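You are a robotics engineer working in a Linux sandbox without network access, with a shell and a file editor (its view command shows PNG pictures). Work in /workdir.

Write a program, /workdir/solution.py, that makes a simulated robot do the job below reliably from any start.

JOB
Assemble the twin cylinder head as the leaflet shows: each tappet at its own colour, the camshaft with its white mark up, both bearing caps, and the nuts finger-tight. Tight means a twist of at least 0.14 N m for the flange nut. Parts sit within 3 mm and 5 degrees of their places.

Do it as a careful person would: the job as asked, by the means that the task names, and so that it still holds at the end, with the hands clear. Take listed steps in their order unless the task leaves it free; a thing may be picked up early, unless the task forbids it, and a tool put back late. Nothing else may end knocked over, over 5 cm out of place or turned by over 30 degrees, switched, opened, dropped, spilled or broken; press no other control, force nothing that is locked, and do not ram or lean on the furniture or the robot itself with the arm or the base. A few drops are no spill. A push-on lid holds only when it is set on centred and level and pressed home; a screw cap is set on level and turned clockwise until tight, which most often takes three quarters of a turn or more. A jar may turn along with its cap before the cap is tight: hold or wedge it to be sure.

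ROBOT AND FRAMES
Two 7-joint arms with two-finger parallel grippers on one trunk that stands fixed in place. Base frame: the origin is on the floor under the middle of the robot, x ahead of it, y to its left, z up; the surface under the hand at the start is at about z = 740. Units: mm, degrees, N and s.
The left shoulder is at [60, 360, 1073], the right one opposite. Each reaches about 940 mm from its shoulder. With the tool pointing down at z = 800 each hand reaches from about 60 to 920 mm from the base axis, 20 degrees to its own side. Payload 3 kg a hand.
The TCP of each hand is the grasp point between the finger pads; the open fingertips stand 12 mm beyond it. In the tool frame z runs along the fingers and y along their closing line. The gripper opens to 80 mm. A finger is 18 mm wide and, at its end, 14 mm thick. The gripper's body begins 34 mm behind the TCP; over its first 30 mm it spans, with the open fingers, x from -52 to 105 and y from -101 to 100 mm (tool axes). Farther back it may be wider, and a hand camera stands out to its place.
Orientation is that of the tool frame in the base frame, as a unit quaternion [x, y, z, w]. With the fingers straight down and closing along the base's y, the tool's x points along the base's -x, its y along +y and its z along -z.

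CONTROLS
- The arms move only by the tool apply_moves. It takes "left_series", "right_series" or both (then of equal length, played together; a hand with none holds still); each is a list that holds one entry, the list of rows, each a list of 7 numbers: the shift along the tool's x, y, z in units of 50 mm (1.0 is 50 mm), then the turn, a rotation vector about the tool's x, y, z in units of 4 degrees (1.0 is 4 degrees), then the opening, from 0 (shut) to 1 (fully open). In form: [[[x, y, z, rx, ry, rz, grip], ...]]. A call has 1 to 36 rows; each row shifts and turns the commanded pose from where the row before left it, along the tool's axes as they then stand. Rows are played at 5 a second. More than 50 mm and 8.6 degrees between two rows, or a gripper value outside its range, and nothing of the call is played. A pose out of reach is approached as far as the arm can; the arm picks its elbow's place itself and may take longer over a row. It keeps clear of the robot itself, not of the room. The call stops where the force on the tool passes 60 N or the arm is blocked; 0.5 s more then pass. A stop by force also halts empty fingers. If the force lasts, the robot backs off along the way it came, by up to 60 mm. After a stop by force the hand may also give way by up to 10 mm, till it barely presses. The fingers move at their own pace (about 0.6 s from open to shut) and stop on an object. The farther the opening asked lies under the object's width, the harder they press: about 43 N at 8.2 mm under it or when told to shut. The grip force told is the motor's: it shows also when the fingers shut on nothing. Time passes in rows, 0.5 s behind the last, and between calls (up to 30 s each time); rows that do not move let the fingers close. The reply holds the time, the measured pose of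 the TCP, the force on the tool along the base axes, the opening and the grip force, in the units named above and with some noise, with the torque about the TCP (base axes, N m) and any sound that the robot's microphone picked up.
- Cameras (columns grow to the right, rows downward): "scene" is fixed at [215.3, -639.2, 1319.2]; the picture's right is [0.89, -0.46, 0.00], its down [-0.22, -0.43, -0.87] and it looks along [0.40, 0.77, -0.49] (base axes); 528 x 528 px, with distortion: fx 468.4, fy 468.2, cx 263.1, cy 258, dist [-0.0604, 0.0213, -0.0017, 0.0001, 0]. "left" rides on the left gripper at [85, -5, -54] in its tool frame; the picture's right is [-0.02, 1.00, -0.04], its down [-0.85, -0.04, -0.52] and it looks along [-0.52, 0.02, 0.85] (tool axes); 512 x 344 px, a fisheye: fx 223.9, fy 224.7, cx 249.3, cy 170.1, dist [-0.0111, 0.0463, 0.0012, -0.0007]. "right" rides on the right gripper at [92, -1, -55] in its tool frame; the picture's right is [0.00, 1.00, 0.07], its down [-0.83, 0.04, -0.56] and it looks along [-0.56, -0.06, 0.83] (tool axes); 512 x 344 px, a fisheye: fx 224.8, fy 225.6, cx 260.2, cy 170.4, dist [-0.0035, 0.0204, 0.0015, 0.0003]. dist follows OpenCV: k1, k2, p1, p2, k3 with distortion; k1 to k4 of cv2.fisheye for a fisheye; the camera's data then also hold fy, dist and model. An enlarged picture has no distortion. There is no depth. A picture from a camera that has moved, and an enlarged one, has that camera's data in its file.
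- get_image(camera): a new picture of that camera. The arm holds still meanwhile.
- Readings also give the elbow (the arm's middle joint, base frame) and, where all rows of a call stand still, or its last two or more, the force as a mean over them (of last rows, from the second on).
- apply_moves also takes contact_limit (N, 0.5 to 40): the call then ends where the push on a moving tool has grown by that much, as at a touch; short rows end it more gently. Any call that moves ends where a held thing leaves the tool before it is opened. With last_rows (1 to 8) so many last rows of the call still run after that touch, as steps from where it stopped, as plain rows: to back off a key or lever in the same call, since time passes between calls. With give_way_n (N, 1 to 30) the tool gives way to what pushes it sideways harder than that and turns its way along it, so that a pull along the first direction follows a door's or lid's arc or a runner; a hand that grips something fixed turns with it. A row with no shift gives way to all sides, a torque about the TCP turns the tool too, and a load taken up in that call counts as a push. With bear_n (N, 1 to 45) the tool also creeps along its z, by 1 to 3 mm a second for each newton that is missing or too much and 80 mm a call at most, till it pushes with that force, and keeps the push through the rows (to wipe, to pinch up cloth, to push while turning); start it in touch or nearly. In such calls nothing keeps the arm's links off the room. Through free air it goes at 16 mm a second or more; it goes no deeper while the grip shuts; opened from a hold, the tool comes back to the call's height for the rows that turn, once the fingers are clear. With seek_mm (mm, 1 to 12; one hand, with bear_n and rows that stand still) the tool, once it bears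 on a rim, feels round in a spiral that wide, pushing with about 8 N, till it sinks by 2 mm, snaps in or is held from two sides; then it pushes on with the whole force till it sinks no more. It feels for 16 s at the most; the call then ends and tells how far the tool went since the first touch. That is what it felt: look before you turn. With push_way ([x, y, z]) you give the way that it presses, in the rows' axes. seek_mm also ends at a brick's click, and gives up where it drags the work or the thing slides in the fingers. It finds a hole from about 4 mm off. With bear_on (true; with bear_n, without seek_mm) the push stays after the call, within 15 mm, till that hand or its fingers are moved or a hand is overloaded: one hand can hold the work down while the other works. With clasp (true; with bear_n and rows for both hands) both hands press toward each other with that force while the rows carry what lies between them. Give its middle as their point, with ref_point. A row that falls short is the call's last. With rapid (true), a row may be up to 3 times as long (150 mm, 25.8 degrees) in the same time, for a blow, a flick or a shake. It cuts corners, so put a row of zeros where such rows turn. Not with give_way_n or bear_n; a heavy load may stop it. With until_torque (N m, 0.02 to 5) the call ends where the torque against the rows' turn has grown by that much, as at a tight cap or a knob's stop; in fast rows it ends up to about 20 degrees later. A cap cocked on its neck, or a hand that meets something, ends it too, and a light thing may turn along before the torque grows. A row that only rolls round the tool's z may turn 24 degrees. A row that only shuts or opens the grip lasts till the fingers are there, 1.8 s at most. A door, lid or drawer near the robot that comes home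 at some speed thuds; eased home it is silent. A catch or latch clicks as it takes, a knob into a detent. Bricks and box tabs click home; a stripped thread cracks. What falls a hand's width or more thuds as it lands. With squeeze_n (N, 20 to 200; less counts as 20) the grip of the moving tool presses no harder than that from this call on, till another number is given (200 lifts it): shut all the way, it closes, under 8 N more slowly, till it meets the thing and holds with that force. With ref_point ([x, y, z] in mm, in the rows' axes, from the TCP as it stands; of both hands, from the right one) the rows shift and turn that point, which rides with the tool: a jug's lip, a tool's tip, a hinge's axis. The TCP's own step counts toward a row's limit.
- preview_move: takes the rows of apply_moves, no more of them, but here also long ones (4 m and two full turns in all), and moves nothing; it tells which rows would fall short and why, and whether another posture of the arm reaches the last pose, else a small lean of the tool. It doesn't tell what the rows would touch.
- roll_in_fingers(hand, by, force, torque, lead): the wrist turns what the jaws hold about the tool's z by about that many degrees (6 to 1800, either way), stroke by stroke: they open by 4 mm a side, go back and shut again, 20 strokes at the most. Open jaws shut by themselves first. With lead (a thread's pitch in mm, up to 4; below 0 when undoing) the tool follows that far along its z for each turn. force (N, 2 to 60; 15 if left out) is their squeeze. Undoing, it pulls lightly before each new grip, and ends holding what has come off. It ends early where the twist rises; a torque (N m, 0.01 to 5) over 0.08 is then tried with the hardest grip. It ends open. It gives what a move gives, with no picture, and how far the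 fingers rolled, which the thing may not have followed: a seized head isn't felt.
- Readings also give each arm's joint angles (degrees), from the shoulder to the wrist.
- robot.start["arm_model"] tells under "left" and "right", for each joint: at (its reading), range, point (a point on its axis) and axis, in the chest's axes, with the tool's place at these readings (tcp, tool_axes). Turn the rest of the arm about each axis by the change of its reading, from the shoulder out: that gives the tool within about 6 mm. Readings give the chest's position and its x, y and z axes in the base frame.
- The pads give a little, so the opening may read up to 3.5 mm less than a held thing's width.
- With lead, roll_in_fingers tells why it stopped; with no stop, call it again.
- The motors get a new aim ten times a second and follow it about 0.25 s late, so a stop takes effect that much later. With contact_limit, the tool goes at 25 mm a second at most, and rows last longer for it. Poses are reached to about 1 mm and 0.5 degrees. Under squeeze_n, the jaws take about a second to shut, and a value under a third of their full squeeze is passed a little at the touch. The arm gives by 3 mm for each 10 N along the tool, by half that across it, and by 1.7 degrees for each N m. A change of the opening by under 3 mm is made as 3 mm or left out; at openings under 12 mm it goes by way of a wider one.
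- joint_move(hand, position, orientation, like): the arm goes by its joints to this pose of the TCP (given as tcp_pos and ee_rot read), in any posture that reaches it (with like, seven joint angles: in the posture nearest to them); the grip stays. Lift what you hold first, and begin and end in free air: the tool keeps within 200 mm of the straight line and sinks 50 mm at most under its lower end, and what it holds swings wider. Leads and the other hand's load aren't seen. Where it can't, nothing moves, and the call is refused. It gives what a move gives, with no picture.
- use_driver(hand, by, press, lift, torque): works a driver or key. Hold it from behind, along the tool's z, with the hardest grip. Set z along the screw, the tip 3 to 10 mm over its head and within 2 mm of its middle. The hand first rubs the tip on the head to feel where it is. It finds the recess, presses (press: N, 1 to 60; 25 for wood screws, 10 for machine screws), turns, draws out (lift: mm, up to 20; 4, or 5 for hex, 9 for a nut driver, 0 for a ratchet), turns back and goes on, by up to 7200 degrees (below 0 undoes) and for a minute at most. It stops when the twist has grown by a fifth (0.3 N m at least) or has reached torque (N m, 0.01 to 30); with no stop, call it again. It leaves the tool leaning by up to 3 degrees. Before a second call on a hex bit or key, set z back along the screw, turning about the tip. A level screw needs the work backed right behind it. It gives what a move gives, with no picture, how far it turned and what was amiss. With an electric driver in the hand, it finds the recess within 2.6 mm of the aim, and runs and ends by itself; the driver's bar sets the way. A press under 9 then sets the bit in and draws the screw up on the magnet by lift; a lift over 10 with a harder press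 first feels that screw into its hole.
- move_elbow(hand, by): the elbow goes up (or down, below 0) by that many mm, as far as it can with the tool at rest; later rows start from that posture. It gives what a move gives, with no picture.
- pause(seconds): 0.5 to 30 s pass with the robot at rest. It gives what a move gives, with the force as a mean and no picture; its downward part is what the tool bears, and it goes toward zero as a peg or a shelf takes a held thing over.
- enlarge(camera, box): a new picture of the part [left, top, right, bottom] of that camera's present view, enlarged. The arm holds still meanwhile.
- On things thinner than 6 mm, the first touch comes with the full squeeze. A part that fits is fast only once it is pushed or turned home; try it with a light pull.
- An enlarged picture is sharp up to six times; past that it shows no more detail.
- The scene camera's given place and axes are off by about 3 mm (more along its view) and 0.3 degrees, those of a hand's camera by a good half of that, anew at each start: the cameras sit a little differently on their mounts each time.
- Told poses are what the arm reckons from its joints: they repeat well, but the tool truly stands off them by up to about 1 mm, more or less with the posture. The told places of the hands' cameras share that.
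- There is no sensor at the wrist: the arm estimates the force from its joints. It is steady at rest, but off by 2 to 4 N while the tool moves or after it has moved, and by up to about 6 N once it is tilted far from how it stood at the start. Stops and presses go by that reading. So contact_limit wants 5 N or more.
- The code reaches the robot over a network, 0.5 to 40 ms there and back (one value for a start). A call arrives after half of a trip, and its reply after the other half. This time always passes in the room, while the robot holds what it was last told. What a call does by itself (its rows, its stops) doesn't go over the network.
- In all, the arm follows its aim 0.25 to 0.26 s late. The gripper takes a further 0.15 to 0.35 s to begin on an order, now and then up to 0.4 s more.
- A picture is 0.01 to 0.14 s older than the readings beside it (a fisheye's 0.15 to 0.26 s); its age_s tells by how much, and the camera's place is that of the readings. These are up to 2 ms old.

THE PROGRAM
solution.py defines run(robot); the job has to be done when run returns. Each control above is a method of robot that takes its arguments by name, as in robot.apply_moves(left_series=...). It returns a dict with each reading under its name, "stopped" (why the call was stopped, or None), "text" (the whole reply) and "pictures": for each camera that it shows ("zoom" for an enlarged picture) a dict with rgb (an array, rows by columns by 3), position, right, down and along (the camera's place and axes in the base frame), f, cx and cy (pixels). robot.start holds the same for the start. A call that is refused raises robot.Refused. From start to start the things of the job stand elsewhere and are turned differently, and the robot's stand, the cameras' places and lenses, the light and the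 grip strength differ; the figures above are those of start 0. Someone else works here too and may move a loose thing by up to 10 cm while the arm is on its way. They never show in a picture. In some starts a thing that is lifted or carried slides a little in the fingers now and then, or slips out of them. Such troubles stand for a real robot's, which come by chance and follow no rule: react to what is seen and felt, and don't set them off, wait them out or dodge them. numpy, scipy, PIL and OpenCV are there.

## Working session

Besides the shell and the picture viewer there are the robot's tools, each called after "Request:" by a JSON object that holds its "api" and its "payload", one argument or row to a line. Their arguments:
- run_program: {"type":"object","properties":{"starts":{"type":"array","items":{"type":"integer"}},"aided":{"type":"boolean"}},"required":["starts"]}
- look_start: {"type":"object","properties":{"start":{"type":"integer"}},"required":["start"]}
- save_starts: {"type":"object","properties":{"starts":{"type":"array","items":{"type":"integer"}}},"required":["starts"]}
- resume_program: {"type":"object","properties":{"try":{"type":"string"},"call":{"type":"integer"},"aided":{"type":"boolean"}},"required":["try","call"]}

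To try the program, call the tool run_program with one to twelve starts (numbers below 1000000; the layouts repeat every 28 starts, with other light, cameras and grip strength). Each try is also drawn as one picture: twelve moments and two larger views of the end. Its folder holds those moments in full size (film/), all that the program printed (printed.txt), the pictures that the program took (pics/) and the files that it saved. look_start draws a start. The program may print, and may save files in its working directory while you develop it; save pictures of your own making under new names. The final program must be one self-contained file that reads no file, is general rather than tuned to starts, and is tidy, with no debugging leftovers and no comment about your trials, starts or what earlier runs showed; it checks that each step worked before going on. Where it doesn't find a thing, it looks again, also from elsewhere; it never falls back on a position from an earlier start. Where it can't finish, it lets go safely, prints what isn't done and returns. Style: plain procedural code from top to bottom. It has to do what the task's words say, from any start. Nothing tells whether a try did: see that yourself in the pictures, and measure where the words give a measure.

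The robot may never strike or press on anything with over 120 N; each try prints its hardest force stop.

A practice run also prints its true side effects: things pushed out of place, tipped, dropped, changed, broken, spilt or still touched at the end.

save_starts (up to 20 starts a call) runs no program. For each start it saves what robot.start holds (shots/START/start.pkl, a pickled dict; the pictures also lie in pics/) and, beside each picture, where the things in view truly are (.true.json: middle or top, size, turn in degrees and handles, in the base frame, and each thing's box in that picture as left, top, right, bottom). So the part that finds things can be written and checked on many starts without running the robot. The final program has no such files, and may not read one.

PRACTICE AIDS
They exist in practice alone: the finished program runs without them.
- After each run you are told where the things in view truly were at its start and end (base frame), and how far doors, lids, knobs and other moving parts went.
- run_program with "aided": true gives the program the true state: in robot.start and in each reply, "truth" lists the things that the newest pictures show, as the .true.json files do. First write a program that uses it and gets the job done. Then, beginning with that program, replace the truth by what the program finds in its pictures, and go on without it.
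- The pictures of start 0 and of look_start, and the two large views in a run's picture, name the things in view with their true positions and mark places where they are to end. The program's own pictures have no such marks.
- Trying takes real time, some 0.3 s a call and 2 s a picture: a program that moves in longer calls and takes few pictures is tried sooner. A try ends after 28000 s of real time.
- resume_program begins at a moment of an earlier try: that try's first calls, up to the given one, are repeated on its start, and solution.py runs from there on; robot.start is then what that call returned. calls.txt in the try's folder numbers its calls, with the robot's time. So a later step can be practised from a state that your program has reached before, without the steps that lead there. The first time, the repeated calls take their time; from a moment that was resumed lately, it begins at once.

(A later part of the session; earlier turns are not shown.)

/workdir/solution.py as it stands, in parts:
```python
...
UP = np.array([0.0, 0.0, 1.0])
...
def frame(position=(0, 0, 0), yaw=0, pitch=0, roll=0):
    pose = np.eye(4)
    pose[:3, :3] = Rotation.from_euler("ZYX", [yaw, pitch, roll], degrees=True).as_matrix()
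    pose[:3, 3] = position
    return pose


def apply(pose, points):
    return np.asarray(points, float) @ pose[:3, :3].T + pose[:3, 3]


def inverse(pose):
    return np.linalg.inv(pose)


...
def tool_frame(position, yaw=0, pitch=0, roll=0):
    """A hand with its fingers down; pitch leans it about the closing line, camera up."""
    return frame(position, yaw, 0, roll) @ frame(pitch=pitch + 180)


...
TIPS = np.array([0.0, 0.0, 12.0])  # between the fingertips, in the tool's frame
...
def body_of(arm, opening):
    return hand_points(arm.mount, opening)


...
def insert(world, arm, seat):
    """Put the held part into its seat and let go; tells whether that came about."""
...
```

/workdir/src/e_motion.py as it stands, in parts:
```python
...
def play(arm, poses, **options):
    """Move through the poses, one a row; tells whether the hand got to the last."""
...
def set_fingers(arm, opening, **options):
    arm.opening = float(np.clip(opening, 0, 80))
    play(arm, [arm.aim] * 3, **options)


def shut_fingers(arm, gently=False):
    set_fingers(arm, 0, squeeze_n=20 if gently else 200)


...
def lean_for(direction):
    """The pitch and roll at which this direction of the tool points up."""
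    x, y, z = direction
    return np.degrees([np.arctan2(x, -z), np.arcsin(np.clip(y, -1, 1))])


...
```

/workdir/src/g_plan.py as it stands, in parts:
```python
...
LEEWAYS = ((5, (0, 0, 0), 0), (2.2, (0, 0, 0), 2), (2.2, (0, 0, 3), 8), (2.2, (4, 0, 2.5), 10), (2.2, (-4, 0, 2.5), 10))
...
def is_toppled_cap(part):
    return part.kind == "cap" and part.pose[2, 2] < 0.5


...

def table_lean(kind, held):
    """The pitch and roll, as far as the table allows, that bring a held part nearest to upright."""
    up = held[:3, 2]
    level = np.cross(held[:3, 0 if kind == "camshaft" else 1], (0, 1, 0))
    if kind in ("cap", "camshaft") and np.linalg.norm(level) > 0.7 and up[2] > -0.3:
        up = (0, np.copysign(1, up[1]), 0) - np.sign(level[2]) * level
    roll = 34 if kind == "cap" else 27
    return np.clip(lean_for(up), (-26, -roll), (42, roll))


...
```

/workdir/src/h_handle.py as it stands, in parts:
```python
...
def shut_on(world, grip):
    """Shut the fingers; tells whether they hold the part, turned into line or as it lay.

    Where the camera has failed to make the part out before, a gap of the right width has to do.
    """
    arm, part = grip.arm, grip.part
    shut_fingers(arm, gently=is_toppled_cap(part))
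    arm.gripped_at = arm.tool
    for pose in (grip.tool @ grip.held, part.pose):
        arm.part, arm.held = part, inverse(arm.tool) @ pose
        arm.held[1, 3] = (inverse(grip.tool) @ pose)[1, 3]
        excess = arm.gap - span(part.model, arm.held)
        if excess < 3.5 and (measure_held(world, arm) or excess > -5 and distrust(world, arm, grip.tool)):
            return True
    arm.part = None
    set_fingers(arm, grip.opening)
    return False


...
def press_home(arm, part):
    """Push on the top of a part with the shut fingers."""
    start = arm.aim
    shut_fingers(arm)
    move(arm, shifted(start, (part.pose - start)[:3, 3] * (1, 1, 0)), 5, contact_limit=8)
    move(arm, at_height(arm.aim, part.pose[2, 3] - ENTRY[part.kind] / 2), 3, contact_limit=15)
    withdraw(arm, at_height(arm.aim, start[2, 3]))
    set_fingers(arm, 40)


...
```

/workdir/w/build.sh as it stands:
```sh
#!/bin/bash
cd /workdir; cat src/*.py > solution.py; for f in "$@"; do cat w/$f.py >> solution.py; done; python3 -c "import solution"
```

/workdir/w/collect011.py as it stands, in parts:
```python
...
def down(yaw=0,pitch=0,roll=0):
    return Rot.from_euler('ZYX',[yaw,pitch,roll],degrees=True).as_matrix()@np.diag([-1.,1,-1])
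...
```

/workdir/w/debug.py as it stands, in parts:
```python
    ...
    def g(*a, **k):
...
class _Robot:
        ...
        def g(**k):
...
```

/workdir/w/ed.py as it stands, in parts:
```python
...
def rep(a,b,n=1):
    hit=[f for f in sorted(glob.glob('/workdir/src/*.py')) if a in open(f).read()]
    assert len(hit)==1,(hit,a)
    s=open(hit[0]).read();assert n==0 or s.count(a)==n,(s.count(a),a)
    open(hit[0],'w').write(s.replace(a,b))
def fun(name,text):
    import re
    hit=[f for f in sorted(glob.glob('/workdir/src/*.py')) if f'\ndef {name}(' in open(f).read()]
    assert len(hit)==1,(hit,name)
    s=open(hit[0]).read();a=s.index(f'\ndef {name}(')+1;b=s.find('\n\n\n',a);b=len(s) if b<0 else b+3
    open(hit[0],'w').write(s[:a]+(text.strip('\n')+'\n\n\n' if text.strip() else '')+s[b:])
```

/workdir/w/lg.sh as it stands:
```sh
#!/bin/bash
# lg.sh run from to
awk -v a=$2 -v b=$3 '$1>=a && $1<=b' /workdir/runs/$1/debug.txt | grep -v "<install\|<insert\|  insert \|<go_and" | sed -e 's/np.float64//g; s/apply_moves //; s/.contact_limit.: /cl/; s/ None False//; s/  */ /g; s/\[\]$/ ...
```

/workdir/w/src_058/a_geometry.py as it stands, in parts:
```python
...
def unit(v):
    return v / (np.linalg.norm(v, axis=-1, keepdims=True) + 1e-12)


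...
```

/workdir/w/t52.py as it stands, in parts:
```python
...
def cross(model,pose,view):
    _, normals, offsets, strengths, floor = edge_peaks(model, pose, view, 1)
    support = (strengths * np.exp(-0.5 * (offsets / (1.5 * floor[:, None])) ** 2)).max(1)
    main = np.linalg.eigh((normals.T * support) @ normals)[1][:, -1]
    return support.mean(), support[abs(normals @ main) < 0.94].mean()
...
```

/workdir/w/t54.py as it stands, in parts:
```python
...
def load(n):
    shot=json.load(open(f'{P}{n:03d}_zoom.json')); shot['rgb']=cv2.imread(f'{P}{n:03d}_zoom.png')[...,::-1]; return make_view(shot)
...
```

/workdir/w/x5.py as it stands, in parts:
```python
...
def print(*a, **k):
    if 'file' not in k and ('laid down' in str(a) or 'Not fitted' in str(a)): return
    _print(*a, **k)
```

```bash
cd /workdir && for r in 068_start424 068_start440 069_start424; do echo $r; w/lg.sh $r 100 600 200 | grep "cl8\|shut \|forget {cap\| pick ({" | sed 's/pick ({.*{cap/pick {cap/' | cut -c1-75 | head -44 | awk '{printf "%s%s", $0, (NR%2? " | ":"\n")}'; done
```

```text
068_start424
 101 156 shut 20.2 47.8 |  107 169 forget {cap P([ 577.7 -307.6 743.2] y167.3 t0.4) False None} -> No
 112 174 pick {cap P([ 541.6 -298.3 745. ] y172.2 t89.7) False None}) seat |  119 189 shut 20.2 47.8
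 130 205 pick ({cap P([ 541.6 -298.3 745. ] y172.2 t89.7) False None}) seat |  137 224 shut 20.0 17.2
 143 236 forget {cap P([ 544.6 -298.4 744.4] y172.0 t90.0) False None} -> N |  148 241 pick ({cap P([ 490.3 -219.4 743.8] y82.6 t179.9) False None}) seat
 155 302 shut 9.9 47.4 |  159 309 pick ({cap P([ 492.8 -217.5 744.1] y82.4 t0.2) False None}) seat
 162 330 forget {cap P([ 492.8 -217.5 744.1] y82.4 t0.2) False None} doubtf |  166 335 pick ({cap P([ 453.9 -211.1 743.5] y84.9 t180.0) False None}) seat
 175 403 shut 20.9 16.2 |  180 418 * {cl8} [700.2, 70.0, 780.0] F [-1.1, -2.1, -2.2] gap 20.9 
 182 423 forget {cap P([714.7 47.9 765.5] y57.4 t129.7) False None} -> None |  186 430 pick ({cap P([691.1 23.8 744.6] y73.5 t89.8) False None}) seat
 193 451 shut 20.0 16.6 |  197 459 * {cl8} [639.7, 220.6, 769.7] F [1.0, -3.1, -2.0] gap 18.3 
 199 464 forget {cap P([652. 239.1 758.2] y119.8 t37.0) False None} -> None |  204 474 pick ({cap P([649.9 236.6 744.9] y117.6 t89.9) False None}) seat
 211 495 shut 20.0 17.3 |  215 503 * {cl8} [639.7, 219.9, 768.8] F [2.2, -1.9, -1.6] gap 18.3 
 217 508 forget {cap P([617.9 217.8 757.8] y120.5 t39.0) False None} -> Non |  221 512 pick ({cap P([612.5 221.3 744.9] y122.2 t89.9) False None}) seat
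 228 533 shut 19.4 18.8 |  232 540 * {cl8} [640.0, 220.3, 769.5] F [3.3, -1.1, -0.1] gap 18.5 
 234 545 forget {cap P([619.2 220.4 756.7] y120.4 t39.3) False None} -> Non |  238 549 pick ({cap P([614. 227.3 744.9] y121.3 t89.9) False None}) seat
 246 575 shut 19.6 16.5 |  250 583 * {cl8} [639.3, 220.0, 768.9] F [2.6, -1.5, -1.5] gap 18.3 
 252 588 forget {cap P([616.2 218.3 757.1] y120.5 t38.7) False None} -> Non |  257 597 pick ({cap P([613.4 222.5 745. ] y119.3 t89.9) False None}) seat
 264 620 shut 19.1 17.2 |  268 626 pick ({cap P([614.9 222.5 744.2] y119.1 t89.9) False None}) seat
 276 648 shut 19.6 16.6 |  280 656 * {cl8} [640.6, 220.5, 769.2] F [3.9, -2.7, -2.5] gap 18.5 
 282 661 forget {cap P([651. 239. 756.4] y119.8 t37.7) False None} -> None  |  287 670 pick ({cap P([647. 249. 744.9] y125.1 t90.2) False None}) seat
 294 692 shut 19.8 18.6 |  298 700 * {cl8} [579.8, 279.7, 784.1] F [1.7, -1.3, -2.3] gap 19.8 
 300 705 forget {cap P([552.2 276.5 770.9] y120.6 t36.3) False None} -> Non |  304 709 pick ({cap P([558.8 261.7 745.1] y134.7 t90.7) False None}) seat
 311 730 shut 19.6 19.0 |  315 738 * {cl8} [579.4, 280.2, 769.1] F [-1.6, -2.7, -2.3] gap 18.5 
068_start440
 105 189 shut 20.8 16.1 |  109 197 * {cl8} [640.2, -200.7, 768.2] F [0.7, 2.9, 0.6] gap 19.2 
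 111 202 forget {cap P([ 650.7 -178.9 756.2] y-179.5 t37.8) False None} ->  |  115 210 pick {cap P([ 656.7 -181.3 745.2] y1.3 t89.9) False None}) seat
 122 237 shut 20.2 16.3 |  126 242 pick {cap P([ 656.4 -181.8 744.3] y1.5 t90.0) False None}) seat
 133 258 shut 20.2 17.0 |  137 264 pick {cap P([ 652.6 -182.3 744.5] y2.1 t90.2) False None}) seat
 145 281 shut 20.8 15.9 |  149 289 * {cl8} [640.4, -199.9, 768.4] F [0.9, 2.4, 0.5] gap 19.2 
 151 294 forget {cap P([ 651.2 -178.1 756.5] y2.4 t35.9) False None} -> Non |  155 302 pick {cap P([ 654.4 -177.5 745.2] y-179.4 t90.0) False None}) seat
 163 326 shut 19.2 17.8 |  167 332 pick {cap P([ 654.1 -178. 744.5] y0.4 t90.1) False None}) seat
 174 349 shut 20.2 17.0 |  178 355 pick {cap P([ 649. -178.8 744.3] y1.6 t90.1) False None}) seat
 186 379 shut 20.5 15.9 |  190 387 * {cl8} [669.9, -170.1, 767.8] F [0.9, 2.7, 0.0] gap 19.2 
 192 392 forget {cap P([ 681.2 -192.3 755.2] y-179.9 t34.5) False None} ->  |  196 400 pick {cap P([ 709.8 -192.9 743. ] y-1.4 t179.8) False None}) seat
 204 422 shut 0.0 44.9 |  206 427 pick {cap P([ 709.8 -192.9 743. ] y-1.4 t179.8) False None}) seat
 209 430 forget {cap P([ 881.3 -159.7 743.3] y10.8 t1.6) False None} doubtf |  213 434 pick {cap P([ 854.7 -111.6 743.1] y7.5 t0.7) False None}) seat
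 220 453 shut 21.1 58.8 |  224 461 * {cl8} [730.0, -79.7, 754.6] F [0.7, 2.5, 0.3] gap 21.1 
 226 466 forget {cap P([740.3 -73.7 744.3] y-60.1 t0.2) False None} -> None |  230 472 pick {cap P([740.7 -72.3 743.1] y119.7 t0.1) False None}) seat
 239 500 shut 21.1 59.4 |  253 521 pick ({cap P([ 709.8 -192.9 743. ] y-1.4 t179.8) False None}) seat
 262 559 shut 21.8 17.3 |  266 565 pick ({cap P([ 710. -194. 743.1] y-1.4 t179.8) False None}) seat[7
 273 586 shut 22.7 16.8 |  279 599 forget {cap P([ 714.1 -193. 743. ] y-1.2 t179.6) False None} -> No
 284 602 pick ({cap P([ 818.1 -197.3 744.5] y140.6 t89.9) False None}) seat |  291 621 shut 20.8 16.8
 295 630 * {cl8} [729.4, -80.3, 768.9] F [-0.3, 1.6, -1.5] gap 19.2  |  297 634 forget {cap P([753.2 -69.2 755.9] y89.9 t37.9) False None} -> None
 301 639 pick ({cap P([749.1 -66.9 744.5] y99.5 t90.1) False None}) seat |  311 675 shut 19.8 17.7
 315 681 pick ({cap P([749.3 -67.9 744.5] y99.6 t90.0) False None}) seat |  324 706 shut 20.2 16.6
 328 711 pick ({cap P([750.1 -71.9 744.6] y99.8 t90.1) False None}) seat |  340 751 shut 20.5 16.8
069_start424
 101 153 pick {cap P([ 644.5 -157. 744.2] y12.5 t0.5) False None}) seat |  108 168 shut 20.2 47.8
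 120 186 pick ({cap P([445.4 67.5 745.6] y175.6 t90.7) False None}) seat[ 5 |  120 186 forget {cap P([445.4 67.5 745.6] y175.6 t90.7) False None} doubtfu
 173 313 pick ({cap P([ 578.3 -103.4 887.6] y176.2 t86.1) False None}) seat |  176 333 forget {cap P([ 578.3 -103.4 887.6] y176.2 t86.1) False None} doub
 180 340 pick ({cap P([ 549.7 -302.2 745.5] y177.0 t90.5) False None}) seat |  187 358 shut 19.8 17.3
 193 369 forget {cap P([ 550.5 -302.8 744.6] y-2.9 t90.1) False None} -> No |  198 374 pick ({cap P([ 519.1 -344.3 745.7] y152.2 t89.9) False None}) seat
 205 393 shut 20.0 18.6 |  209 401 * {cl8} [400.7, -410.1, 766.3] F [0.9, -0.9, 2.1] gap 18.7 
 211 406 forget {cap P([ 402.5 -387.2 754.7] y149.4 t34.3) False None} -> N |  215 410 pick ({cap P([ 393.7 -382.5 745.5] y149.2 t90.3) False None}) seat
 222 427 shut 18.5 18.0 |  226 433 pick ({cap P([ 396.5 -382.8 745.5] y149.0 t89.8) False None}) seat
 235 458 shut 19.6 18.8 |  239 464 pick ({cap P([ 400.2 -384.3 744.5] y157.8 t89.9) False None}) seat
 246 474 shut 19.8 17.9 |  251 491 * {cl8} [369.4, 249.9, 766.6] F [2.0, -0.2, -1.6] gap 18.3 
 253 496 forget {cap P([359.8 228.2 754.9] y-178.4 t37.3) False None} -> No |  257 501 pick ({cap P([351. 226.8 745.4] y9.3 t90.2) False None}) seat
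 266 525 shut 20.0 17.8 |  270 536 * {cl8} [370.3, 249.4, 766.6] F [-2.7, 1.0, 1.7] gap 18.7 
 272 541 forget {cap P([390.3 259.8 754.8] y-89.7 t34.3) False None} -> Non |  278 554 pick ({cap P([388. 262.1 745.3] y91.5 t89.9) False None}) seat
 285 572 shut 19.4 17.6 |  289 580 * {cl8} [369.4, 250.2, 774.6] F [2.9, -1.9, -2.2] gap 18.3 
 291 585 forget {cap P([388. 262.1 760.4] y88.8 t35.7) False None} -> None  |  295 589 pick ({cap P([387. 271.7 745.2] y83.0 t89.9) False None}) seat
 302 606 shut 19.8 16.4 |  306 614 * {cl8} [370.5, 250.2, 769.9] F [1.8, -3.2, -3.6] gap 18.5 
 308 619 forget {cap P([389.9 261.3 756.8] y90.1 t34.5) False None} -> None |  312 622 pick ({cap P([390.8 263.2 745.2] y88.2 t89.9) False None}) seat
 321 648 shut 20.0 16.1 |  325 656 * {cl8} [370.2, 249.7, 767.0] F [-0.9, -0.3, 1.1] gap 18.7 
 327 661 forget {cap P([392.4 259.8 755.8] y88.7 t34.1) False None} -> None |  333 675 pick ({cap P([389.1 263. 745.1] y89.5 t90.0) False None}) seat
 341 698 shut 19.8 17.6 |  345 706 * {cl8} [369.9, 250.0, 766.9] F [2.3, -2.6, -1.9] gap 18.5 
 347 711 forget {cap P([348.2 259.4 755.6] y92.7 t35.9) False None} -> None |  352 720 pick ({cap P([346.7 272.3 745.2] y85.9 t90.0) False None}) seat
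 361 747 shut 20.5 17.2 |  365 755 * {cl8} [370.1, 250.5, 765.6] F [-0.4, -0.8, 2.2] gap 18.0 
```

```bash
cd /workdir && python3 - <<'E'
import re
s=open('/workdir/src/e_motion.py').read()+open('/workdir/src/b_models.py').read()+open('/workdir/src/a_geometry.py').read()
for n in ('lean_for','body_of','hand_points','tool_frame','shut_fingers','strain'):
    m=re.search(r'^def %s\(.*?(?=^def |\Z)'%n,s,re.S|re.M)
    print(m.group(0).rstrip() if m else n+' none')
E
grep -n "^def " src/b_models.py; cat w/t1.py | head -40; diff <(cat w/src_058/g_plan.py) src/g_plan.py | head -80
```

```text
def lean_for(direction):
    """The pitch and roll at which this direction of the tool points up."""
    x, y, z = direction
    return np.degrees([np.arctan2(x, -z), np.arcsin(np.clip(y, -1, 1))])
def body_of(arm, opening):
    return hand_points(arm.mount, opening)
def hand_points(mount, gap):
    """Points all over the fingers, palm, wrist and camera, in the tool's frame."""
    finger = np.vstack([shell((-9, 9), (1, 15), (-5, 12), 4), shell((-10, 10), (13, 21), (-13, -13), 4),
                        shell((-10, 10), (15, 26), (-30, -21), 5)]) + (0, gap / 2, 0)
    return np.vstack([finger, finger * (1, -1, 1),
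                      shell((-22, 22), (-102, 102), (-40, -34), 6),
                      shell((-26, 26), (-102, 102), (-62, -48), 7),
                      shell((-32, 32), (-104, 104), (-100, -75), 13),
                      shell((-54, -32), (-22, 22), (-86, -46), 7),
                      shell((-44, -30), (-22, 22), (-40, -40), 7),
                      apply(mount, shell((-18, 18), (-15, 15), (-15, 15), 7)) + (2, 0, -13),
                      shell((35, 75), (-15, 15), (-125, -80), 15),
                      lathe([(46, -105), (50, -130), (65, -155), (70, -200), (70, -260)], count=24)])


"""Assemble the twin cylinder head: tappets, camshaft, bearing caps, nuts.

Things are found by laying the edges of small solid models over the pictures of the hand
cameras. Each part is measured where it lies, again in the fingers and once more in its
seat; one that is lost on the way is looked for anew. The job itself stands at the end.
Lengths are in mm, angles in degrees, poses are 4 x 4 matrices.
"""
import itertools
from types import SimpleNamespace

import cv2
import numpy as np
from scipy import ndimage
from scipy.spatial import ConvexHull
from scipy.spatial.transform import Rotation

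# ---------------------------------------------------------------- geometry

UP = np.array([0.0, 0.0, 1.0])
def tool_frame(position, yaw=0, pitch=0, roll=0):
    """A hand with its fingers down; pitch leans it about the closing line, camera up."""
    return frame(position, yaw, 0, roll) @ frame(pitch=pitch + 180)
def shut_fingers(arm, gently=False):
    set_fingers(arm, 0, squeeze_n=20 if gently else 200)
def strain(arm, pose):
    """0 where the arm stands at ease, 1 and more where it cannot reach."""
    x, y, _ = pose[:3, 3] - 207 * pose[:3, 2] - arm.shoulder
    twist = wrap(np.degrees(np.arctan2(-pose[0, 1], pose[1, 1]) - np.arctan2(y, x)) - arm.twist)
    wrist = wrist_points(arm, pose)[0] - arm.shoulder
    nearest = np.linalg.norm(np.r_[wrist[:2], max(wrist[2], 0)])
    return max(0.0, 1 + (np.linalg.norm(wrist) - REACH) / 75, (290 - nearest) / 60, (abs(twist) - 110) / 42)
14:def ring(radius, z, x=0, y=0, count=32, phase=0):
19:def lathe(profile, x=0, y=0, count=32):
24:def block(xs, ys, zs):
28:def lattice(xs, ys, zs, step):
33:def line_samples(a, b, step, normals, crisp, darker=(0, 0, 0), sunk=0):
41:def marking(corners, normal, step, dark=0, sunk=0, closed=True):
51:def build(clouds, step, markings=(), plain=()):
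71:def scaled(model, scale):
79:def tappet_model():
85:def nut_model():
94:def cap_model():
114:def camshaft_model():
129:def rest_model():
138:def head_model():
161:def leaflet_model(margin=0):
169:def finger_model(gap):
184:def shell(xs, ys, zs, step):
192:def hand_points(mount, gap):
import sys,pickle,glob,json,time
sys.path.insert(0,'.')
import solution
from solution import *
solution.can_follow=lambda *a: True
w=pickle.load(open('runs/067_start412/world.pkl','rb')); w.failures=[]; s=w.scale
for name,pose in (('far',frame((880.1,-158.1,744.1),11.2)),('side',frame((650,-200,w.table+10*s),30,90)),('side-1',frame((650,-200,w.table+10*s-1),80,-90)),('back',frame((650,-200,w.table+9*s),30,180)),('back-1',frame((650,-200,w.table+9*s-1.5),130,180))):
    part=SimpleNamespace(kind='cap',model=w.models['cap'],pose=pose,colour=None,seated=False)
    t=time.time(); g=plan_grip(w,[part],w.seats[6])
    P=apply(g.held,part.model['edges'][:,:3]); P=P[abs(P[:,0])<9]
    print(name,g.arm.hand,to_polar(g.arm,g.tool).round(0),round(strain(g.arm,g.tool),2),round(g.opening,1),round(g.cost,1),'bite',[round(12-P[(sg*P[:,1]>7)&(P[:,2]<12.5),2].min(initial=99),1) for sg in (-1,1)],'%.1fs'%(time.time()-t))
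35a36,37
>     if part.kind == "cap" and point[1] == 0:
>         twists += [-55, 55]
38a41,44
> def is_toppled_cap(part):
>     return part.kind == "cap" and part.pose[2, 2] < 0.5
> 
> 
54a61,65
>     if is_toppled_cap(part):
>         # Held aslant by an upper edge, it can be rolled past its tipping point before the palm meets the table.
>         top = np.round(part.pose[2, :3]) * (10, 0, 9)
>         ways += [(-7, apply(frame((0, y, 0), pitch=slant / 2), top), unit(apply(frame(pitch=slant + side), top)))
>                  for y, slant, side in itertools.product((-20, 20), (-23, 23), (-90, 90)) if top.any()]
76c87,88
<     return np.clip(lean_for(up), (-26, -27), (42, 27))
---
>     roll = 34 if kind == "cap" else 27
>     return np.clip(lean_for(up), (-26, -roll), (42, roll))
130c142,143
<         shifts = apply(frame(yaw=yaw + twist), [shift for _, shift, _ in LEEWAYS])
---
>         leeways = LEEWAYS[:2] if is_toppled_cap(part) and abs(roll) > 10 else LEEWAYS
>         shifts = apply(frame(yaw=yaw + twist), [shift for _, shift, _ in leeways])
133c146
<             if effort < 1 and width < 77.5:
---
>             if effort < 1.3 and width < 77.5:
135c148
<                 total = cost + 4 * effort + detour + distrust(world, arm, tool)
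---
>                 total = cost + 4 * effort + 25 * (effort > 1) + detour + distrust(world, arm, tool)
139c152
<                           for (margin, _, extra), shift in zip(LEEWAYS, shifts)]
---
>                           for (margin, _, extra), shift in zip(leeways, shifts)]
```

```bash
cd /workdir && w/build.sh && cat > w/t55.py <<'E'
import sys,pickle
sys.path.insert(0,'.')
from solution import *
w=pickle.load(open('runs/067_start412/world.pkl','rb')); s=w.scale; print(s)
arm=w.arms[1]; body=body_of(arm,28); m=w.models['cap']
for name,pose in (('side',frame((0,0,10*s),0,90)),('back',frame((0,0,9*s),0,180))):
  for y in (20,27):
    for pitch in (-30,0,24,34,42,49,55):
        below=7*s
        depth = frame(max(3, (below - 9 * abs(np.sin(np.radians(pitch)))) / np.cos(np.radians(pitch))) * UP - TIPS)
        point=apply(pose,np.array((0,y,4*pose[2,2]))*s)
        best=None
        for yaw in (90,-90):
            held=inverse(tool_frame(point,yaw,pitch,0)@depth)@pose
            for p in range(-60,70,5):
                for r in range(-55,56,2):
                    T=tool_frame((0,0,0),0,p,r); P=T@held
                    low=apply(P,m['corners'])[:,2].min(); gap=low-(apply(T,body)[:,2].min()-3)
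                    if gap>0: continue
                    a=np.degrees(np.arctan2(P[2,2],abs(P[2,0])))
                    key=min(a,75 if name=='side' else -15)-0.3*(P[2,3]-low)
                    if best is None or key>best[0]: best=(key,yaw,p,r,a,np.degrees(np.arcsin(abs(P[2,1]))),P[2,3]-low,held[2,3],held[2,1])
        print(name,y,pitch,np.round(best[1:],1))
E
python3 w/t55.py
```

```text
1.0715401149356278
side 20 -30 [-90.   50.   35.   76.1  53.8  38.5  19.3  -0.5]
side 20 0 [-90.   65.   27.   50.3  53.9  38.1   4.5  -0. ]
side 20 24 [ 90.  -55.  -33.   73.6  55.4  38.9  16.5  -0.4]
side 20 34 [ 90.  -45.  -37.   75.8  51.6  37.9  21.   -0.6]
side 20 42 [ 90.  -40.  -39.   80.2  50.3  37.4  23.3  -0.7]
side 20 49 [ 90.  -30.  -41.   77.6  47.8  36.6  25.2  -0.8]
side 20 55 [ 90.  -25.  -43.   79.5  46.1  36.   26.6  -0.8]
side 27 -30 [-90.   50.   39.   77.9  49.9  37.3  23.   -0.5]
side 27 0 [-90.   65.   31.   54.9  51.   37.4   4.5  -0. ]
side 27 24 [ 90.  -55.  -37.   75.8  51.6  37.9  19.6  -0.4]
side 27 34 [ 90.  -45.  -39.   76.7  49.7  37.3  25.2  -0.6]
side 27 42 [ 90.  -35.  -43.   76.4  45.4  35.8  28.4  -0.7]
side 27 49 [ 90.  -30.  -43.   78.4  45.9  35.9  30.8  -0.8]
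side 27 55 [ 90.  -20.  -45.   75.5  43.1  34.9  32.7  -0.8]
back 20 -30 [-90.   50.  -35.  -13.9  53.8  35.9  23.   -0.5]
back 20 0 [-90.   65.  -27.  -39.7  53.9  37.2   8.8  -0. ]
back 20 24 [ 90.  -55.  -33.  -16.4  55.4  36.6  20.4  -0.4]
back 20 34 [ 90.  -45.  -37.  -14.2  51.6  35.3  24.5  -0.6]
back 20 42 [ 90.  -40.  -37.  -10.5  52.3  35.2  26.5  -0.7]
back 20 49 [ 90.  -30.  -41.  -12.4  47.8  34.   28.   -0.8]
back 20 55 [ 90.  -30.  -41.   -5.7  48.7  33.8  29.   -0.8]
back 27 -30 [-90.   50.  -37.  -13.   51.9  35.2  26.7  -0.5]
back 27 0 [-90.   65.  -31.  -35.1  51.   36.2   8.8  -0. ]
back 27 24 [ 90.  -60.  -33.   -9.1  56.5  36.4  23.5  -0.4]
back 27 34 [ 90.  -45.  -39.  -13.3  49.7  34.6  28.7  -0.6]
back 27 42 [ 90.  -40.  -41.   -9.1  48.4  33.9  31.5  -0.7]
back 27 49 [ 90.  -30.  -43.  -11.6  45.9  33.3  33.6  -0.8]
back 27 55 [ 90.  -20.  -45.  -14.5  43.1  32.5  35.2  -0.8]
```

```bash
cd /workdir && cp -r src w/src_069 && python3 - <<'E'
import sys; sys.path.insert(0,'w')
from ed import *
rep('''def is_toppled_cap(part):
    return part.kind == "cap" and part.pose[2, 2] < 0.5


''', '')
rep('''    if is_toppled_cap(part):
        # Held aslant by an upper edge, it can be rolled past its tipping point before the palm meets the table.
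        top = np.round(part.pose[2, :3]) * (10, 0, 9)
        ways += [(-7, apply(frame((0, y, 0), pitch=slant / 2), top), unit(apply(frame(pitch=slant + side), top)))
                 for y, slant, side in itertools.product((-20, 20), (-23, 23), (-90, 90)) if top.any()]
''', '')
fun('table_lean', '''def has_to_tip(kind, held):
    """Whether this is a toppled cap that no lean about the closing line brings upright."""
    return kind == "cap" and abs(held[1, 1]) < 0.7 and abs(held[1, 2]) + held[2, 2] > 0.4


def table_lean(kind, held):
    """The pitch and roll, as far as the table allows, that bring a held part nearest to upright.

    A cap that has to tip is leant on its free end, with the face that it is to lie on turned down.
    """
    up, side = held[:3, 2], np.array([0, np.copysign(1, held[1, 2]), 0])
    if has_to_tip(kind, held):
        free_end = np.sign(held[:3, 3] @ held[:3, 1]) * held[:3, 1]
        return np.clip(lean_for(0.6 * side - 0.8 * free_end), -45, 55)
    level = np.cross(held[:3, 0], (0, 1, 0))
    if kind == "camshaft" and up[2] > -0.3:
        up = side - np.sign(level[2]) * level
    return np.clip(lean_for(up), (-26, -27), (42, 27))
''')
rep('''        leeways = LEEWAYS[:2] if is_toppled_cap(part) and abs(roll) > 10 else LEEWAYS
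        shifts = apply(frame(yaw=yaw + twist), [shift for _, shift, _ in leeways])
''', '''        if has_to_tip(part.kind, held):
            cost += 8 + max(0, 24 - held[2, 3])
        shifts = apply(frame(yaw=yaw + twist), [shift for _, shift, _ in LEEWAYS])
''')
rep('zip(leeways, shifts)', 'zip(LEEWAYS, shifts)')
rep('shut_fingers(arm, gently=is_toppled_cap(part))', 'shut_fingers(arm)')
E
grep -n "shut_fingers" src/*.py w/x1[23].py w/debug.py; diff w/src_058/e_motion.py src/e_motion.py; cat w/x13.py
```

```text
src/e_motion.py:102:def shut_fingers(arm, gently=False):
src/h_handle.py:69:    shut_fingers(arm)
src/h_handle.py:253:    shut_fingers(arm)
src/h_handle.py:321:        shut_fingers(arm)
93,94c93,94
<     if not move(arm, goal, 8):
<         move(arm, goal, 8)
---
>     if not move(arm, goal, 8, contact_limit=20):
>         move(arm, goal, 8, contact_limit=20)
97c97
< def set_fingers(arm, opening):
---
> def set_fingers(arm, opening, **options):
99c99,103
<     play(arm, [arm.aim] * 3)
---
>     play(arm, [arm.aim] * 3, **options)
> 
> 
> def shut_fingers(arm, gently=False):
>     set_fingers(arm, 0, squeeze_n=20 if gently else 200)


def _attach(robot, run):
    world = _pickle.load(open(f'/workdir/runs/{run}/world.pkl', 'rb')); _D['world'] = world
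    r = robot.pause(seconds=0.5)
    for a in world.arms: a.robot = robot; note(a, r, True); a.opening = a.gap
    for v in world.bare_head:
        rgb = v['rgb'].astype(np.float32); v['log'] = np.log(rgb + .25 * float(np.median(rgb)) + 6)
    return world
_sd = set_down
def set_down(world, arm, seat):
    _D['n'] += 1
    if _D['n'] > 8: raise RuntimeError('enough')
    t = angle_between(arm.part.pose[:3, 2], UP); h = angle_between(arm.held[:3, 2], -UP); g = arm.gap
    _sd(world, arm, seat); print('   was %.0f held %.0f gap %.1f' % (t, h, g), end=' | ')
def _run(robot):
    world = _attach(robot, '059_start396')
    world.parts = [p for p in world.parts if p.kind != 'cap' or p.seated]
    install(world, world.seats[6])
    clear_hands(world)
```

```bash
cd /workdir && python3 - <<'E'
import sys; sys.path.insert(0,'w')
from ed import *
rep('''

def shut_fingers(arm, gently=False):
    set_fingers(arm, 0, squeeze_n=20 if gently else 200)
''', '')
rep('def set_fingers(arm, opening, **options):','def set_fingers(arm, opening):')
rep('play(arm, [arm.aim] * 3, **options)','play(arm, [arm.aim] * 3)')
E
sed -i 's/shut_fingers(arm)/set_fingers(arm, 0)/' src/h_handle.py; diff w/src_058/e_motion.py src/e_motion.py; diff w/src_058/h_handle.py src/h_handle.py; w/build.sh
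cat >> w/t1.py <<'E'
    T=tool_frame((0,0,0),0,*table_lean('cap',g.held)); Q=T@g.held
    print('    lean',table_lean('cap',g.held).round(),'up',Q[2,:3].round(2),'air',round(apply(Q,part.model['corners'])[:,2].min()-apply(T,body_of(g.arm,28))[:,2].min()+2,1), 'held',g.held[:3,3].round(1))
E
python3 w/t1.py;  w/build.sh debug quick x12
```

```text
93,94c93,94
<     if not move(arm, goal, 8):
<         move(arm, goal, 8)
---
>     if not move(arm, goal, 8, contact_limit=20):
>         move(arm, goal, 8, contact_limit=20)
56c56
<     """Open the fingers a little and lift them off; a cap that stands on an edge is nudged over first."""
---
>     """Open the fingers a little and lift them off."""
60,61d59
<     if part.kind == "cap" and part.pose[2, 2] < 0.7:
<         move(arm, shifted(arm.aim, -20 * unit(part.pose[:3, 2] * (1, 1, 0))), 3, contact_limit=8)
140c138
<              if room_for(world, arm, body, tool) > 3
---
>              if all(room_for(world, arm, body, drawn_back(tool, by)) > 3 for by in (0, HOVER / 2, HOVER))
far right [ 14. 841. 756. 142.  34.   0.] 0.99 79.4 18.7 bite [np.float64(14.5), np.float64(14.5)] 0.2s
    lean [34.  0.] up [0. 0. 1.] air -4.4 held [-2.4  0.  12.6]
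side right [ 13. 619. 751. -73.  49.   0.] 0.0 29.3 44.9 bite [np.float64(20.2), np.float64(20.1)] 0.4s
    lean [-41.  37.] up [ 0.  -0.8  0.6] air -6.7 held [14.1  0.  25.2]
side-1 right [ 16. 587. 751. 154.  42.   0.] 0.0 29.3 46.3 bite [np.float64(19.4), np.float64(19.3)] 0.5s
    lean [-45.  37.] up [0.04 0.8  0.6 ] air -4.1 held [15.9  0.  23.3]
back right [ 13. 619. 755. -73.  49.   0.] 0.0 31.4 57.2 bite [np.float64(17.9), np.float64(17.9)] 1.9s
    lean [-41. -37.] up [ 0.6 -0.8  0. ] air -3.0 held [10.8  0.  28. ]
back-1 right [ 14. 581. 755.  26. -30.   0.] 0.0 31.4 59.9 bite [np.float64(11.9), np.float64(11.9)] 1.4s
    lean [55. 37.] up [-0.6   0.8  -0.07] air -0.3 held [-22.9  -0.   26.7]
```

Request:
{"api": "run_program", "payload": {
  "starts": [424,412,396,392],
  "aided": true
}}

```text
start 424: the program ran to its end; ended at 370 s after 225 calls; force stops 0; side effects: none; picture: runs/070_start424/film.png
truly, at the start (base frame, mm): red tappet middle [446.0, 315.0, 748.0], turned -48.0 degrees; yellow tappet middle [399.0, 47.0, 748.0], turned 115.0 degrees; green tappet middle [511.0, 170.0, 748.0], turned -72.0 degrees; blue tappet middle [440.0, 173.0, 748.0], turned 15.0 degrees; camshaft middle [338.0, -19.0, 769.0], turned -95.0 degrees; bearing cap middle [648.0, -156.0, 744.0], turned -168.0 degrees; bearing cap middle [578.0, -307.0, 744.0], turned 167.0 degrees; flange nut middle [413.0, -253.0, 742.0], turned 57.0 degrees; flange nut middle [430.0, -299.0, 742.0], turned 140.0 degrees; flange nut middle [331.0, -304.0, 742.0], turned 34.0 degrees; flange nut middle [482.0, -327.0, 742.0], turned 178.0 degrees; leaflet middle [808.0, -228.0, 869.0], turned -102.0 degrees
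truly, at the end (base frame, mm): red tappet middle [446.0, 315.0, 748.0], turned -48.0 degrees; yellow tappet middle [399.0, 47.0, 748.0], turned 115.0 degrees; green tappet middle [511.0, 170.0, 748.0], turned -72.0 degrees; blue tappet middle [440.0, 173.0, 748.0], turned 15.0 degrees; camshaft middle [518.0, -34.0, 856.0], turned -95.0 degrees; bearing cap middle [524.0, 49.0, 865.0], turned -95.0 degrees; bearing cap middle [508.0, -145.0, 865.0], turned 84.0 degrees; flange nut middle [413.0, -253.0, 742.0], turned 57.0 degrees; flange nut middle [430.0, -299.0, 742.0], turned 140.0 degrees; flange nut middle [331.0, -304.0, 742.0], turned 34.0 degrees; flange nut middle [482.0, -327.0, 742.0], turned 178.0 degrees
dropped [0, 90]
dropped [0, 90]
A cap was laid down for a new grip.
   was 90 held 90 gap 18.3 | A cap was laid down for a new grip.
   was 90 held 90 gap 18.3 | Not fitted: red tappet, yellow tappet, green tappet, blue tappet, nut, nut, nut, nut
TRUE tap4 322.1/0 cam1 2.5/0 cap2 2.2/0 nut4 258.4/0
real 453 cpu 90

start 412: the program ran to its end; ended at 491 s after 265 calls; force stops 0; side effects: none; picture: runs/070_start412/film.png
truly, at the start (base frame, mm): red tappet middle [484.0, 466.0, 749.0], turned 44.0 degrees; yellow tappet middle [599.0, 623.0, 749.0], turned 161.0 degrees; green tappet middle [591.0, 486.0, 749.0], turned 67.0 degrees; blue tappet middle [476.0, 397.0, 749.0], turned -35.0 degrees; camshaft middle [544.0, 202.0, 770.0], turned -85.0 degrees; bearing cap middle [682.0, -61.0, 744.0], turned -59.0 degrees; bearing cap middle [881.0, -159.0, 744.0], turned 11.0 degrees; flange nut middle [583.0, -74.0, 742.0], turned 97.0 degrees; flange nut middle [519.0, -152.0, 742.0], turned 134.0 degrees;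 flange nut middle [568.0, 38.0, 742.0], turned -103.0 degrees; flange nut middle [552.0, -49.0, 742.0], turned -176.0 degrees
truly, at the end (base frame, mm): red tappet middle [484.0, 466.0, 749.0], turned 44.0 degrees; yellow tappet middle [599.0, 623.0, 749.0], turned 161.0 degrees; green tappet middle [591.0, 486.0, 749.0], turned 67.0 degrees; blue tappet middle [476.0, 397.0, 749.0], turned -35.0 degrees; camshaft middle [723.0, 219.0, 861.0], turned -85.0 degrees; bearing cap middle [716.0, 305.0, 871.0], turned -85.0 degrees; bearing cap middle [734.0, 102.0, 871.0], turned 94.0 degrees; flange nut middle [579.0, -77.0, 742.0], turned 106.0 degrees; flange nut middle [519.0, -152.0, 742.0], turned 134.0 degrees; flange nut middle [568.0, 38.0, 742.0], turned -103.0 degrees; flange nut middle [552.0, -49.0, 742.0], turned -176.0 degrees
dropped [6, 0]
A cap does not show where it was seen before.
dropped []
A cap was laid down for a new grip.
   was 179 held 137 gap 20.9 | A cap was laid down for a new grip.
   was 90 held 90 gap 19.2 | A cap was laid down for a new grip.
   was 180 held 131 gap 20.6 | A cap was laid down for a new grip.
   was 90 held 90 gap 19.0 | Not fitted: red tappet, yellow tappet, green tappet, blue tappet, nut, nut, nut, nut
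TRUE tap4 424.3/0 cam1 1.3/0 cap2 1.8/0 nut4 344.3/0
real 513 cpu 98 pick@129 pick@132

start 396: the program ran to its end; ended at 495 s after 281 calls; force stops 0; side effects: none; picture: runs/070_start396/film.png
truly, at the start (base frame, mm): red tappet middle [446.0, 315.0, 748.0], turned -48.0 degrees; yellow tappet middle [399.0, 47.0, 748.0], turned 115.0 degrees; green tappet middle [511.0, 170.0, 748.0], turned -72.0 degrees; blue tappet middle [440.0, 173.0, 748.0], turned 15.0 degrees; camshaft middle [338.0, -19.0, 769.0], turned -95.0 degrees; bearing cap middle [648.0, -156.0, 744.0], turned -168.0 degrees; bearing cap middle [578.0, -307.0, 744.0], turned 167.0 degrees; flange nut middle [413.0, -253.0, 742.0], turned 57.0 degrees; flange nut middle [430.0, -299.0, 742.0], turned 140.0 degrees; flange nut middle [331.0, -304.0, 742.0], turned 34.0 degrees; flange nut middle [482.0, -327.0, 742.0], turned 178.0 degrees; leaflet middle [808.0, -228.0, 869.0], turned -102.0 degrees; cam lube tub middle [848.0, -540.0, 786.0], turned -80.0 degrees
truly, at the end (base frame, mm): red tappet middle [446.0, 315.0, 748.0], turned -48.0 degrees; yellow tappet middle [399.0, 47.0, 748.0], turned 115.0 degrees; green tappet middle [511.0, 170.0, 748.0], turned -72.0 degrees; blue tappet middle [440.0, 173.0, 748.0], turned 15.0 degrees; camshaft middle [518.0, -34.0, 856.0], turned -95.0 degrees; bearing cap middle [524.0, 48.0, 865.0], turned -94.0 degrees; bearing cap middle [509.0, -145.0, 865.0], turned -95.0 degrees; flange nut middle [413.0, -253.0, 742.0], turned 57.0 degrees; flange nut middle [430.0, -299.0, 742.0], turned 140.0 degrees; flange nut middle [331.0, -304.0, 742.0], turned 34.0 degrees; flange nut middle [480.0, -329.0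, 742.0], turned 178.0 degrees
dropped [0, 180]
A cap does not show where it was seen before.
dropped [0, 180]
A cap has slipped out of the fingers.
   was 180 held 156 gap 21.4 | A cap was laid down for a new grip.
   was 180 held 139 gap 26.0 | A cap was laid down for a new grip.
   was 90 held 90 gap 17.9 | A cap was laid down for a new grip.
   was 90 held 90 gap 18.4 | A cap was laid down for a new grip.
   was 90 held 90 gap 18.4 | Not fitted: red tappet, yellow tappet, green tappet, blue tappet, nut, nut, nut, nut
TRUE tap4 320.4/0 cam1 1.6/1 cap2 1.9/0 nut4 260.6/0
real 532 cpu 124 pick@112 pick@116 travel@168

start 392: the program ran to its end; ended at 359 s after 201 calls; force stops 0; side effects: none; picture: runs/070_start392/film.png
truly, at the start (base frame, mm): red tappet middle [542.0, 429.0, 754.0], turned 46.0 degrees; yellow tappet middle [489.0, 508.0, 754.0], turned -53.0 degrees; green tappet middle [624.0, 403.0, 754.0], turned 122.0 degrees; blue tappet middle [566.0, 330.0, 754.0], turned -146.0 degrees; camshaft middle [493.0, 134.0, 775.0], turned -95.0 degrees; bearing cap middle [655.0, -123.0, 750.0], turned -148.0 degrees; bearing cap middle [662.0, -261.0, 750.0], turned 98.0 degrees; flange nut middle [445.0, -126.0, 748.0], turned -157.0 degrees; flange nut middle [449.0, -187.0, 748.0], turned 12.0 degrees; flange nut middle [512.0, -41.0, 748.0], turned 15.0 degrees; flange nut middle [547.0, -198.0, 748.0], turned 101.0 degrees
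truly, at the end (base frame, mm): red tappet middle [542.0, 429.0, 754.0], turned 46.0 degrees; yellow tappet middle [489.0, 508.0, 754.0], turned -53.0 degrees; green tappet middle [624.0, 403.0, 754.0], turned 122.0 degrees; blue tappet middle [566.0, 330.0, 754.0], turned -146.0 degrees; camshaft middle [672.0, 119.0, 864.0], turned -95.0 degrees; bearing cap middle [663.0, 5.0, 874.0], turned -95.0 degrees; bearing cap middle [680.0, 203.0, 874.0], turned -95.0 degrees; flange nut middle [445.0, -126.0, 748.0], turned -157.0 degrees; flange nut middle [449.0, -187.0, 748.0], turned 12.0 degrees; flange nut middle [512.0, -41.0, 748.0], turned 15.0 degrees; flange nut middle [547.0, -198.0, 748.0], turned 101.0 degrees
dropped [90, 0]
dropped [0, 0]
Not fitted: red tappet, yellow tappet, green tappet, blue tappet, nut, nut, nut, nut
TRUE tap4 434.5/0 cam1 2.1/0 cap2 1.6/0 nut4 304.1/0
real 392 cpu 79
```

```bash
cd /workdir && for r in 070_start424 070_start412 070_start396; do echo $r; w/lg.sh $r 100 600 200 | grep "cl8\|cl20\|heard\|shut \|forget {cap\| pick ({" | sed 's/pick ({.*{cap/pick {cap/' | cut -c1-80 | tail -22 ; done; ls runs/070_start412/film | head -20
```

```text
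070_start424
 101 156 shut 20.0 47.6
 107 170 forget {cap P([ 578.1 -307.9 743.6] y167.3 t0.5) False None} -> None 
 112 174 pick {cap P([ 617.8 -321. 745.4] y65.7 t90.1) False None}) seat
 119 189 shut 20.2 48.2
 132 207 pick ({cap P([ 617.8 -321. 745.4] y65.7 t90.1) False None}) seat[ 507.2
 139 224 shut 18.5 47.7
 145 237 forget {cap P([ 621.2 -321. 744.7] y65.7 t89.9) False None} -> None 
 151 246 pick ({cap P([ 572.2 -271.9 745.6] y64.8 t89.9) False None}) seat
 158 261 shut 18.3 47.6
 162 271 * {cl8} [400.6, -410.0, 793.1] F [-1.7, 0.1, 2.9] gap 18.3 
 164 276 forget {cap P([ 388.4 -399.7 772.4] y78.9 t52.9) False None} -> None 
 168 281 pick ({cap P([ 395.6 -342.5 745.5] y83.6 t90.1) False None}) seat
 175 295 shut 18.3 47.9
 182 307 * {cl8} [430.3, -440.4, 792.5] F [-1.6, -2.1, 1.0] gap 18.3 
 184 312 forget {cap P([ 446.4 -438.1 771.5] y-109.3 t53.1) False None} -> None 
 188 319 pick ({cap P([ 435.2 -419.3 744.5] y63.7 t0.0) False None}) seat
 195 333 shut 20.2 48.4
070_start412
 132 231 forget {cap P([ 880.9 -158. 743.3] y11.1 t0.6) False None} doubtful=Tru
 137 235 pick ({cap P([ 904.3 -167.6 744.3] y67.6 t0.1) False None}) seat[733. 1
 144 251 shut 21.1 59.9
 149 259 forget {cap P([ 905. -167.4 743.3] y67.6 t0.4) False None} -> None 
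 154 262 pick ({cap P([ 857.2 -164.7 743.7] y17.9 t179.6) False None}) seat
 161 278 shut 20.9 59.6
 165 288 * {cl8} [700.4, -80.3, 791.1] F [0.7, -1.0, 0.7] gap 20.9 
 167 293 forget {cap P([702.5 -67.4 780.1] y117.0 t91.4) False None} -> None 
 172 303 pick ({cap P([691.6 -76.7 745. ] y123.8 t90.0) False None}) seat
 180 329 shut 19.2 60.1
 184 339 * {cl8} [700.3, -79.7, 796.6] F [2.5, -1.0, 0.0] gap 19.2 
 186 344 forget {cap P([712.7 -65.5 773.2] y119.8 t53.1) False None} -> None 
 191 348 pick ({cap P([694. -15.5 743.9] y99.1 t179.5) False None}) seat
 198 369 shut 20.6 59.8
 202 379 * {cl8} [700.6, -80.0, 792.6] F [3.1, -0.9, 1.5] gap 20.6 
 204 384 forget {cap P([711. -62.9 769.4] y119.9 t90.0) False None} -> None 
 208 388 pick ({cap P([720.3 -58.6 745. ] y127.8 t90.0) False None}) seat
 215 403 shut 19.0 60.0
 219 413 * {cl8} [700.1, -79.8, 800.0] F [1.9, 0.3, 0.8] gap 19.0 
 221 418 forget {cap P([714.9 -64.5 773.5] y119.9 t53.1) False None} -> None 
 225 422 pick ({cap P([703.9 -79.9 744.1] y155.9 t0.2) False None}) seat
 232 437 shut 21.1 60.2
070_start396
 153 262 forget {cap P([ 526.4 -320.5 743.3] y94.5 t179.8) False None} -> None 
 158 266 pick ({cap P([ 561.9 -233.3 744.2] y120.6 t179.7) False None}) seat
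 165 288 shut 21.4 66.4
 168 290 forget {cap P([ 555.2 -227.6 745.5] y139.5 t179.0) False None} -> None 
 172 294 pick ({cap P([ 554.9 -233.1 744.1] y88.0 t179.9) False None}) seat
 179 322 shut 26.0 66.0
 184 333 * {cl8} [580.0, -290.2, 816.2] F [0.9, 0.7, 2.4] gap 26.0 
 186 338 forget {cap P([ 580.9 -273.4 792.5] y38.4 t92.0) False None} -> None 
 190 342 pick ({cap P([ 620.4 -270.8 745.5] y156.4 t89.7) False None}) seat
 197 358 shut 17.9 65.6
 201 367 * {cl8} [399.6, -410.1, 797.7] F [-1.5, 2.2, 0.7] gap 17.9 
 203 372 forget {cap P([ 386.6 -400. 777.4] y-158.1 t53.4) False None} -> None 
 207 376 pick ({cap P([ 376.2 -430.7 745.9] y173.9 t89.9) False None}) seat
 214 392 shut 18.4 65.4
 220 402 * {cl8} [400.6, -439.4, 792.9] F [0.7, 3.1, 0.1] gap 18.4 
 222 407 forget {cap P([ 388.3 -449.3 772.2] y-78.4 t53.3) False None} -> None 
 226 411 pick ({cap P([ 405.7 -453.8 745.7] y101.4 t90.7) False None}) seat
 233 424 shut 18.4 66.5
 238 435 * {cl8} [400.4, -409.9, 794.1] F [1.5, 3.5, 0.2] gap 18.4 
 240 440 forget {cap P([ 388.5 -422.3 772.3] y113.7 t53.2) False None} -> None 
 244 444 pick ({cap P([ 393.3 -433.1 744.2] y96.2 t0.3) False None}) seat
 251 458 shut 20.0 65.8
00_0s.png
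01_28s.png
02_50s.png
03_73s.png
04_100s.png
05_132s.png
06_165s.png
07_222s.png
08_278s.png
09_355s.png
10_418s.png
11_491s.png
```

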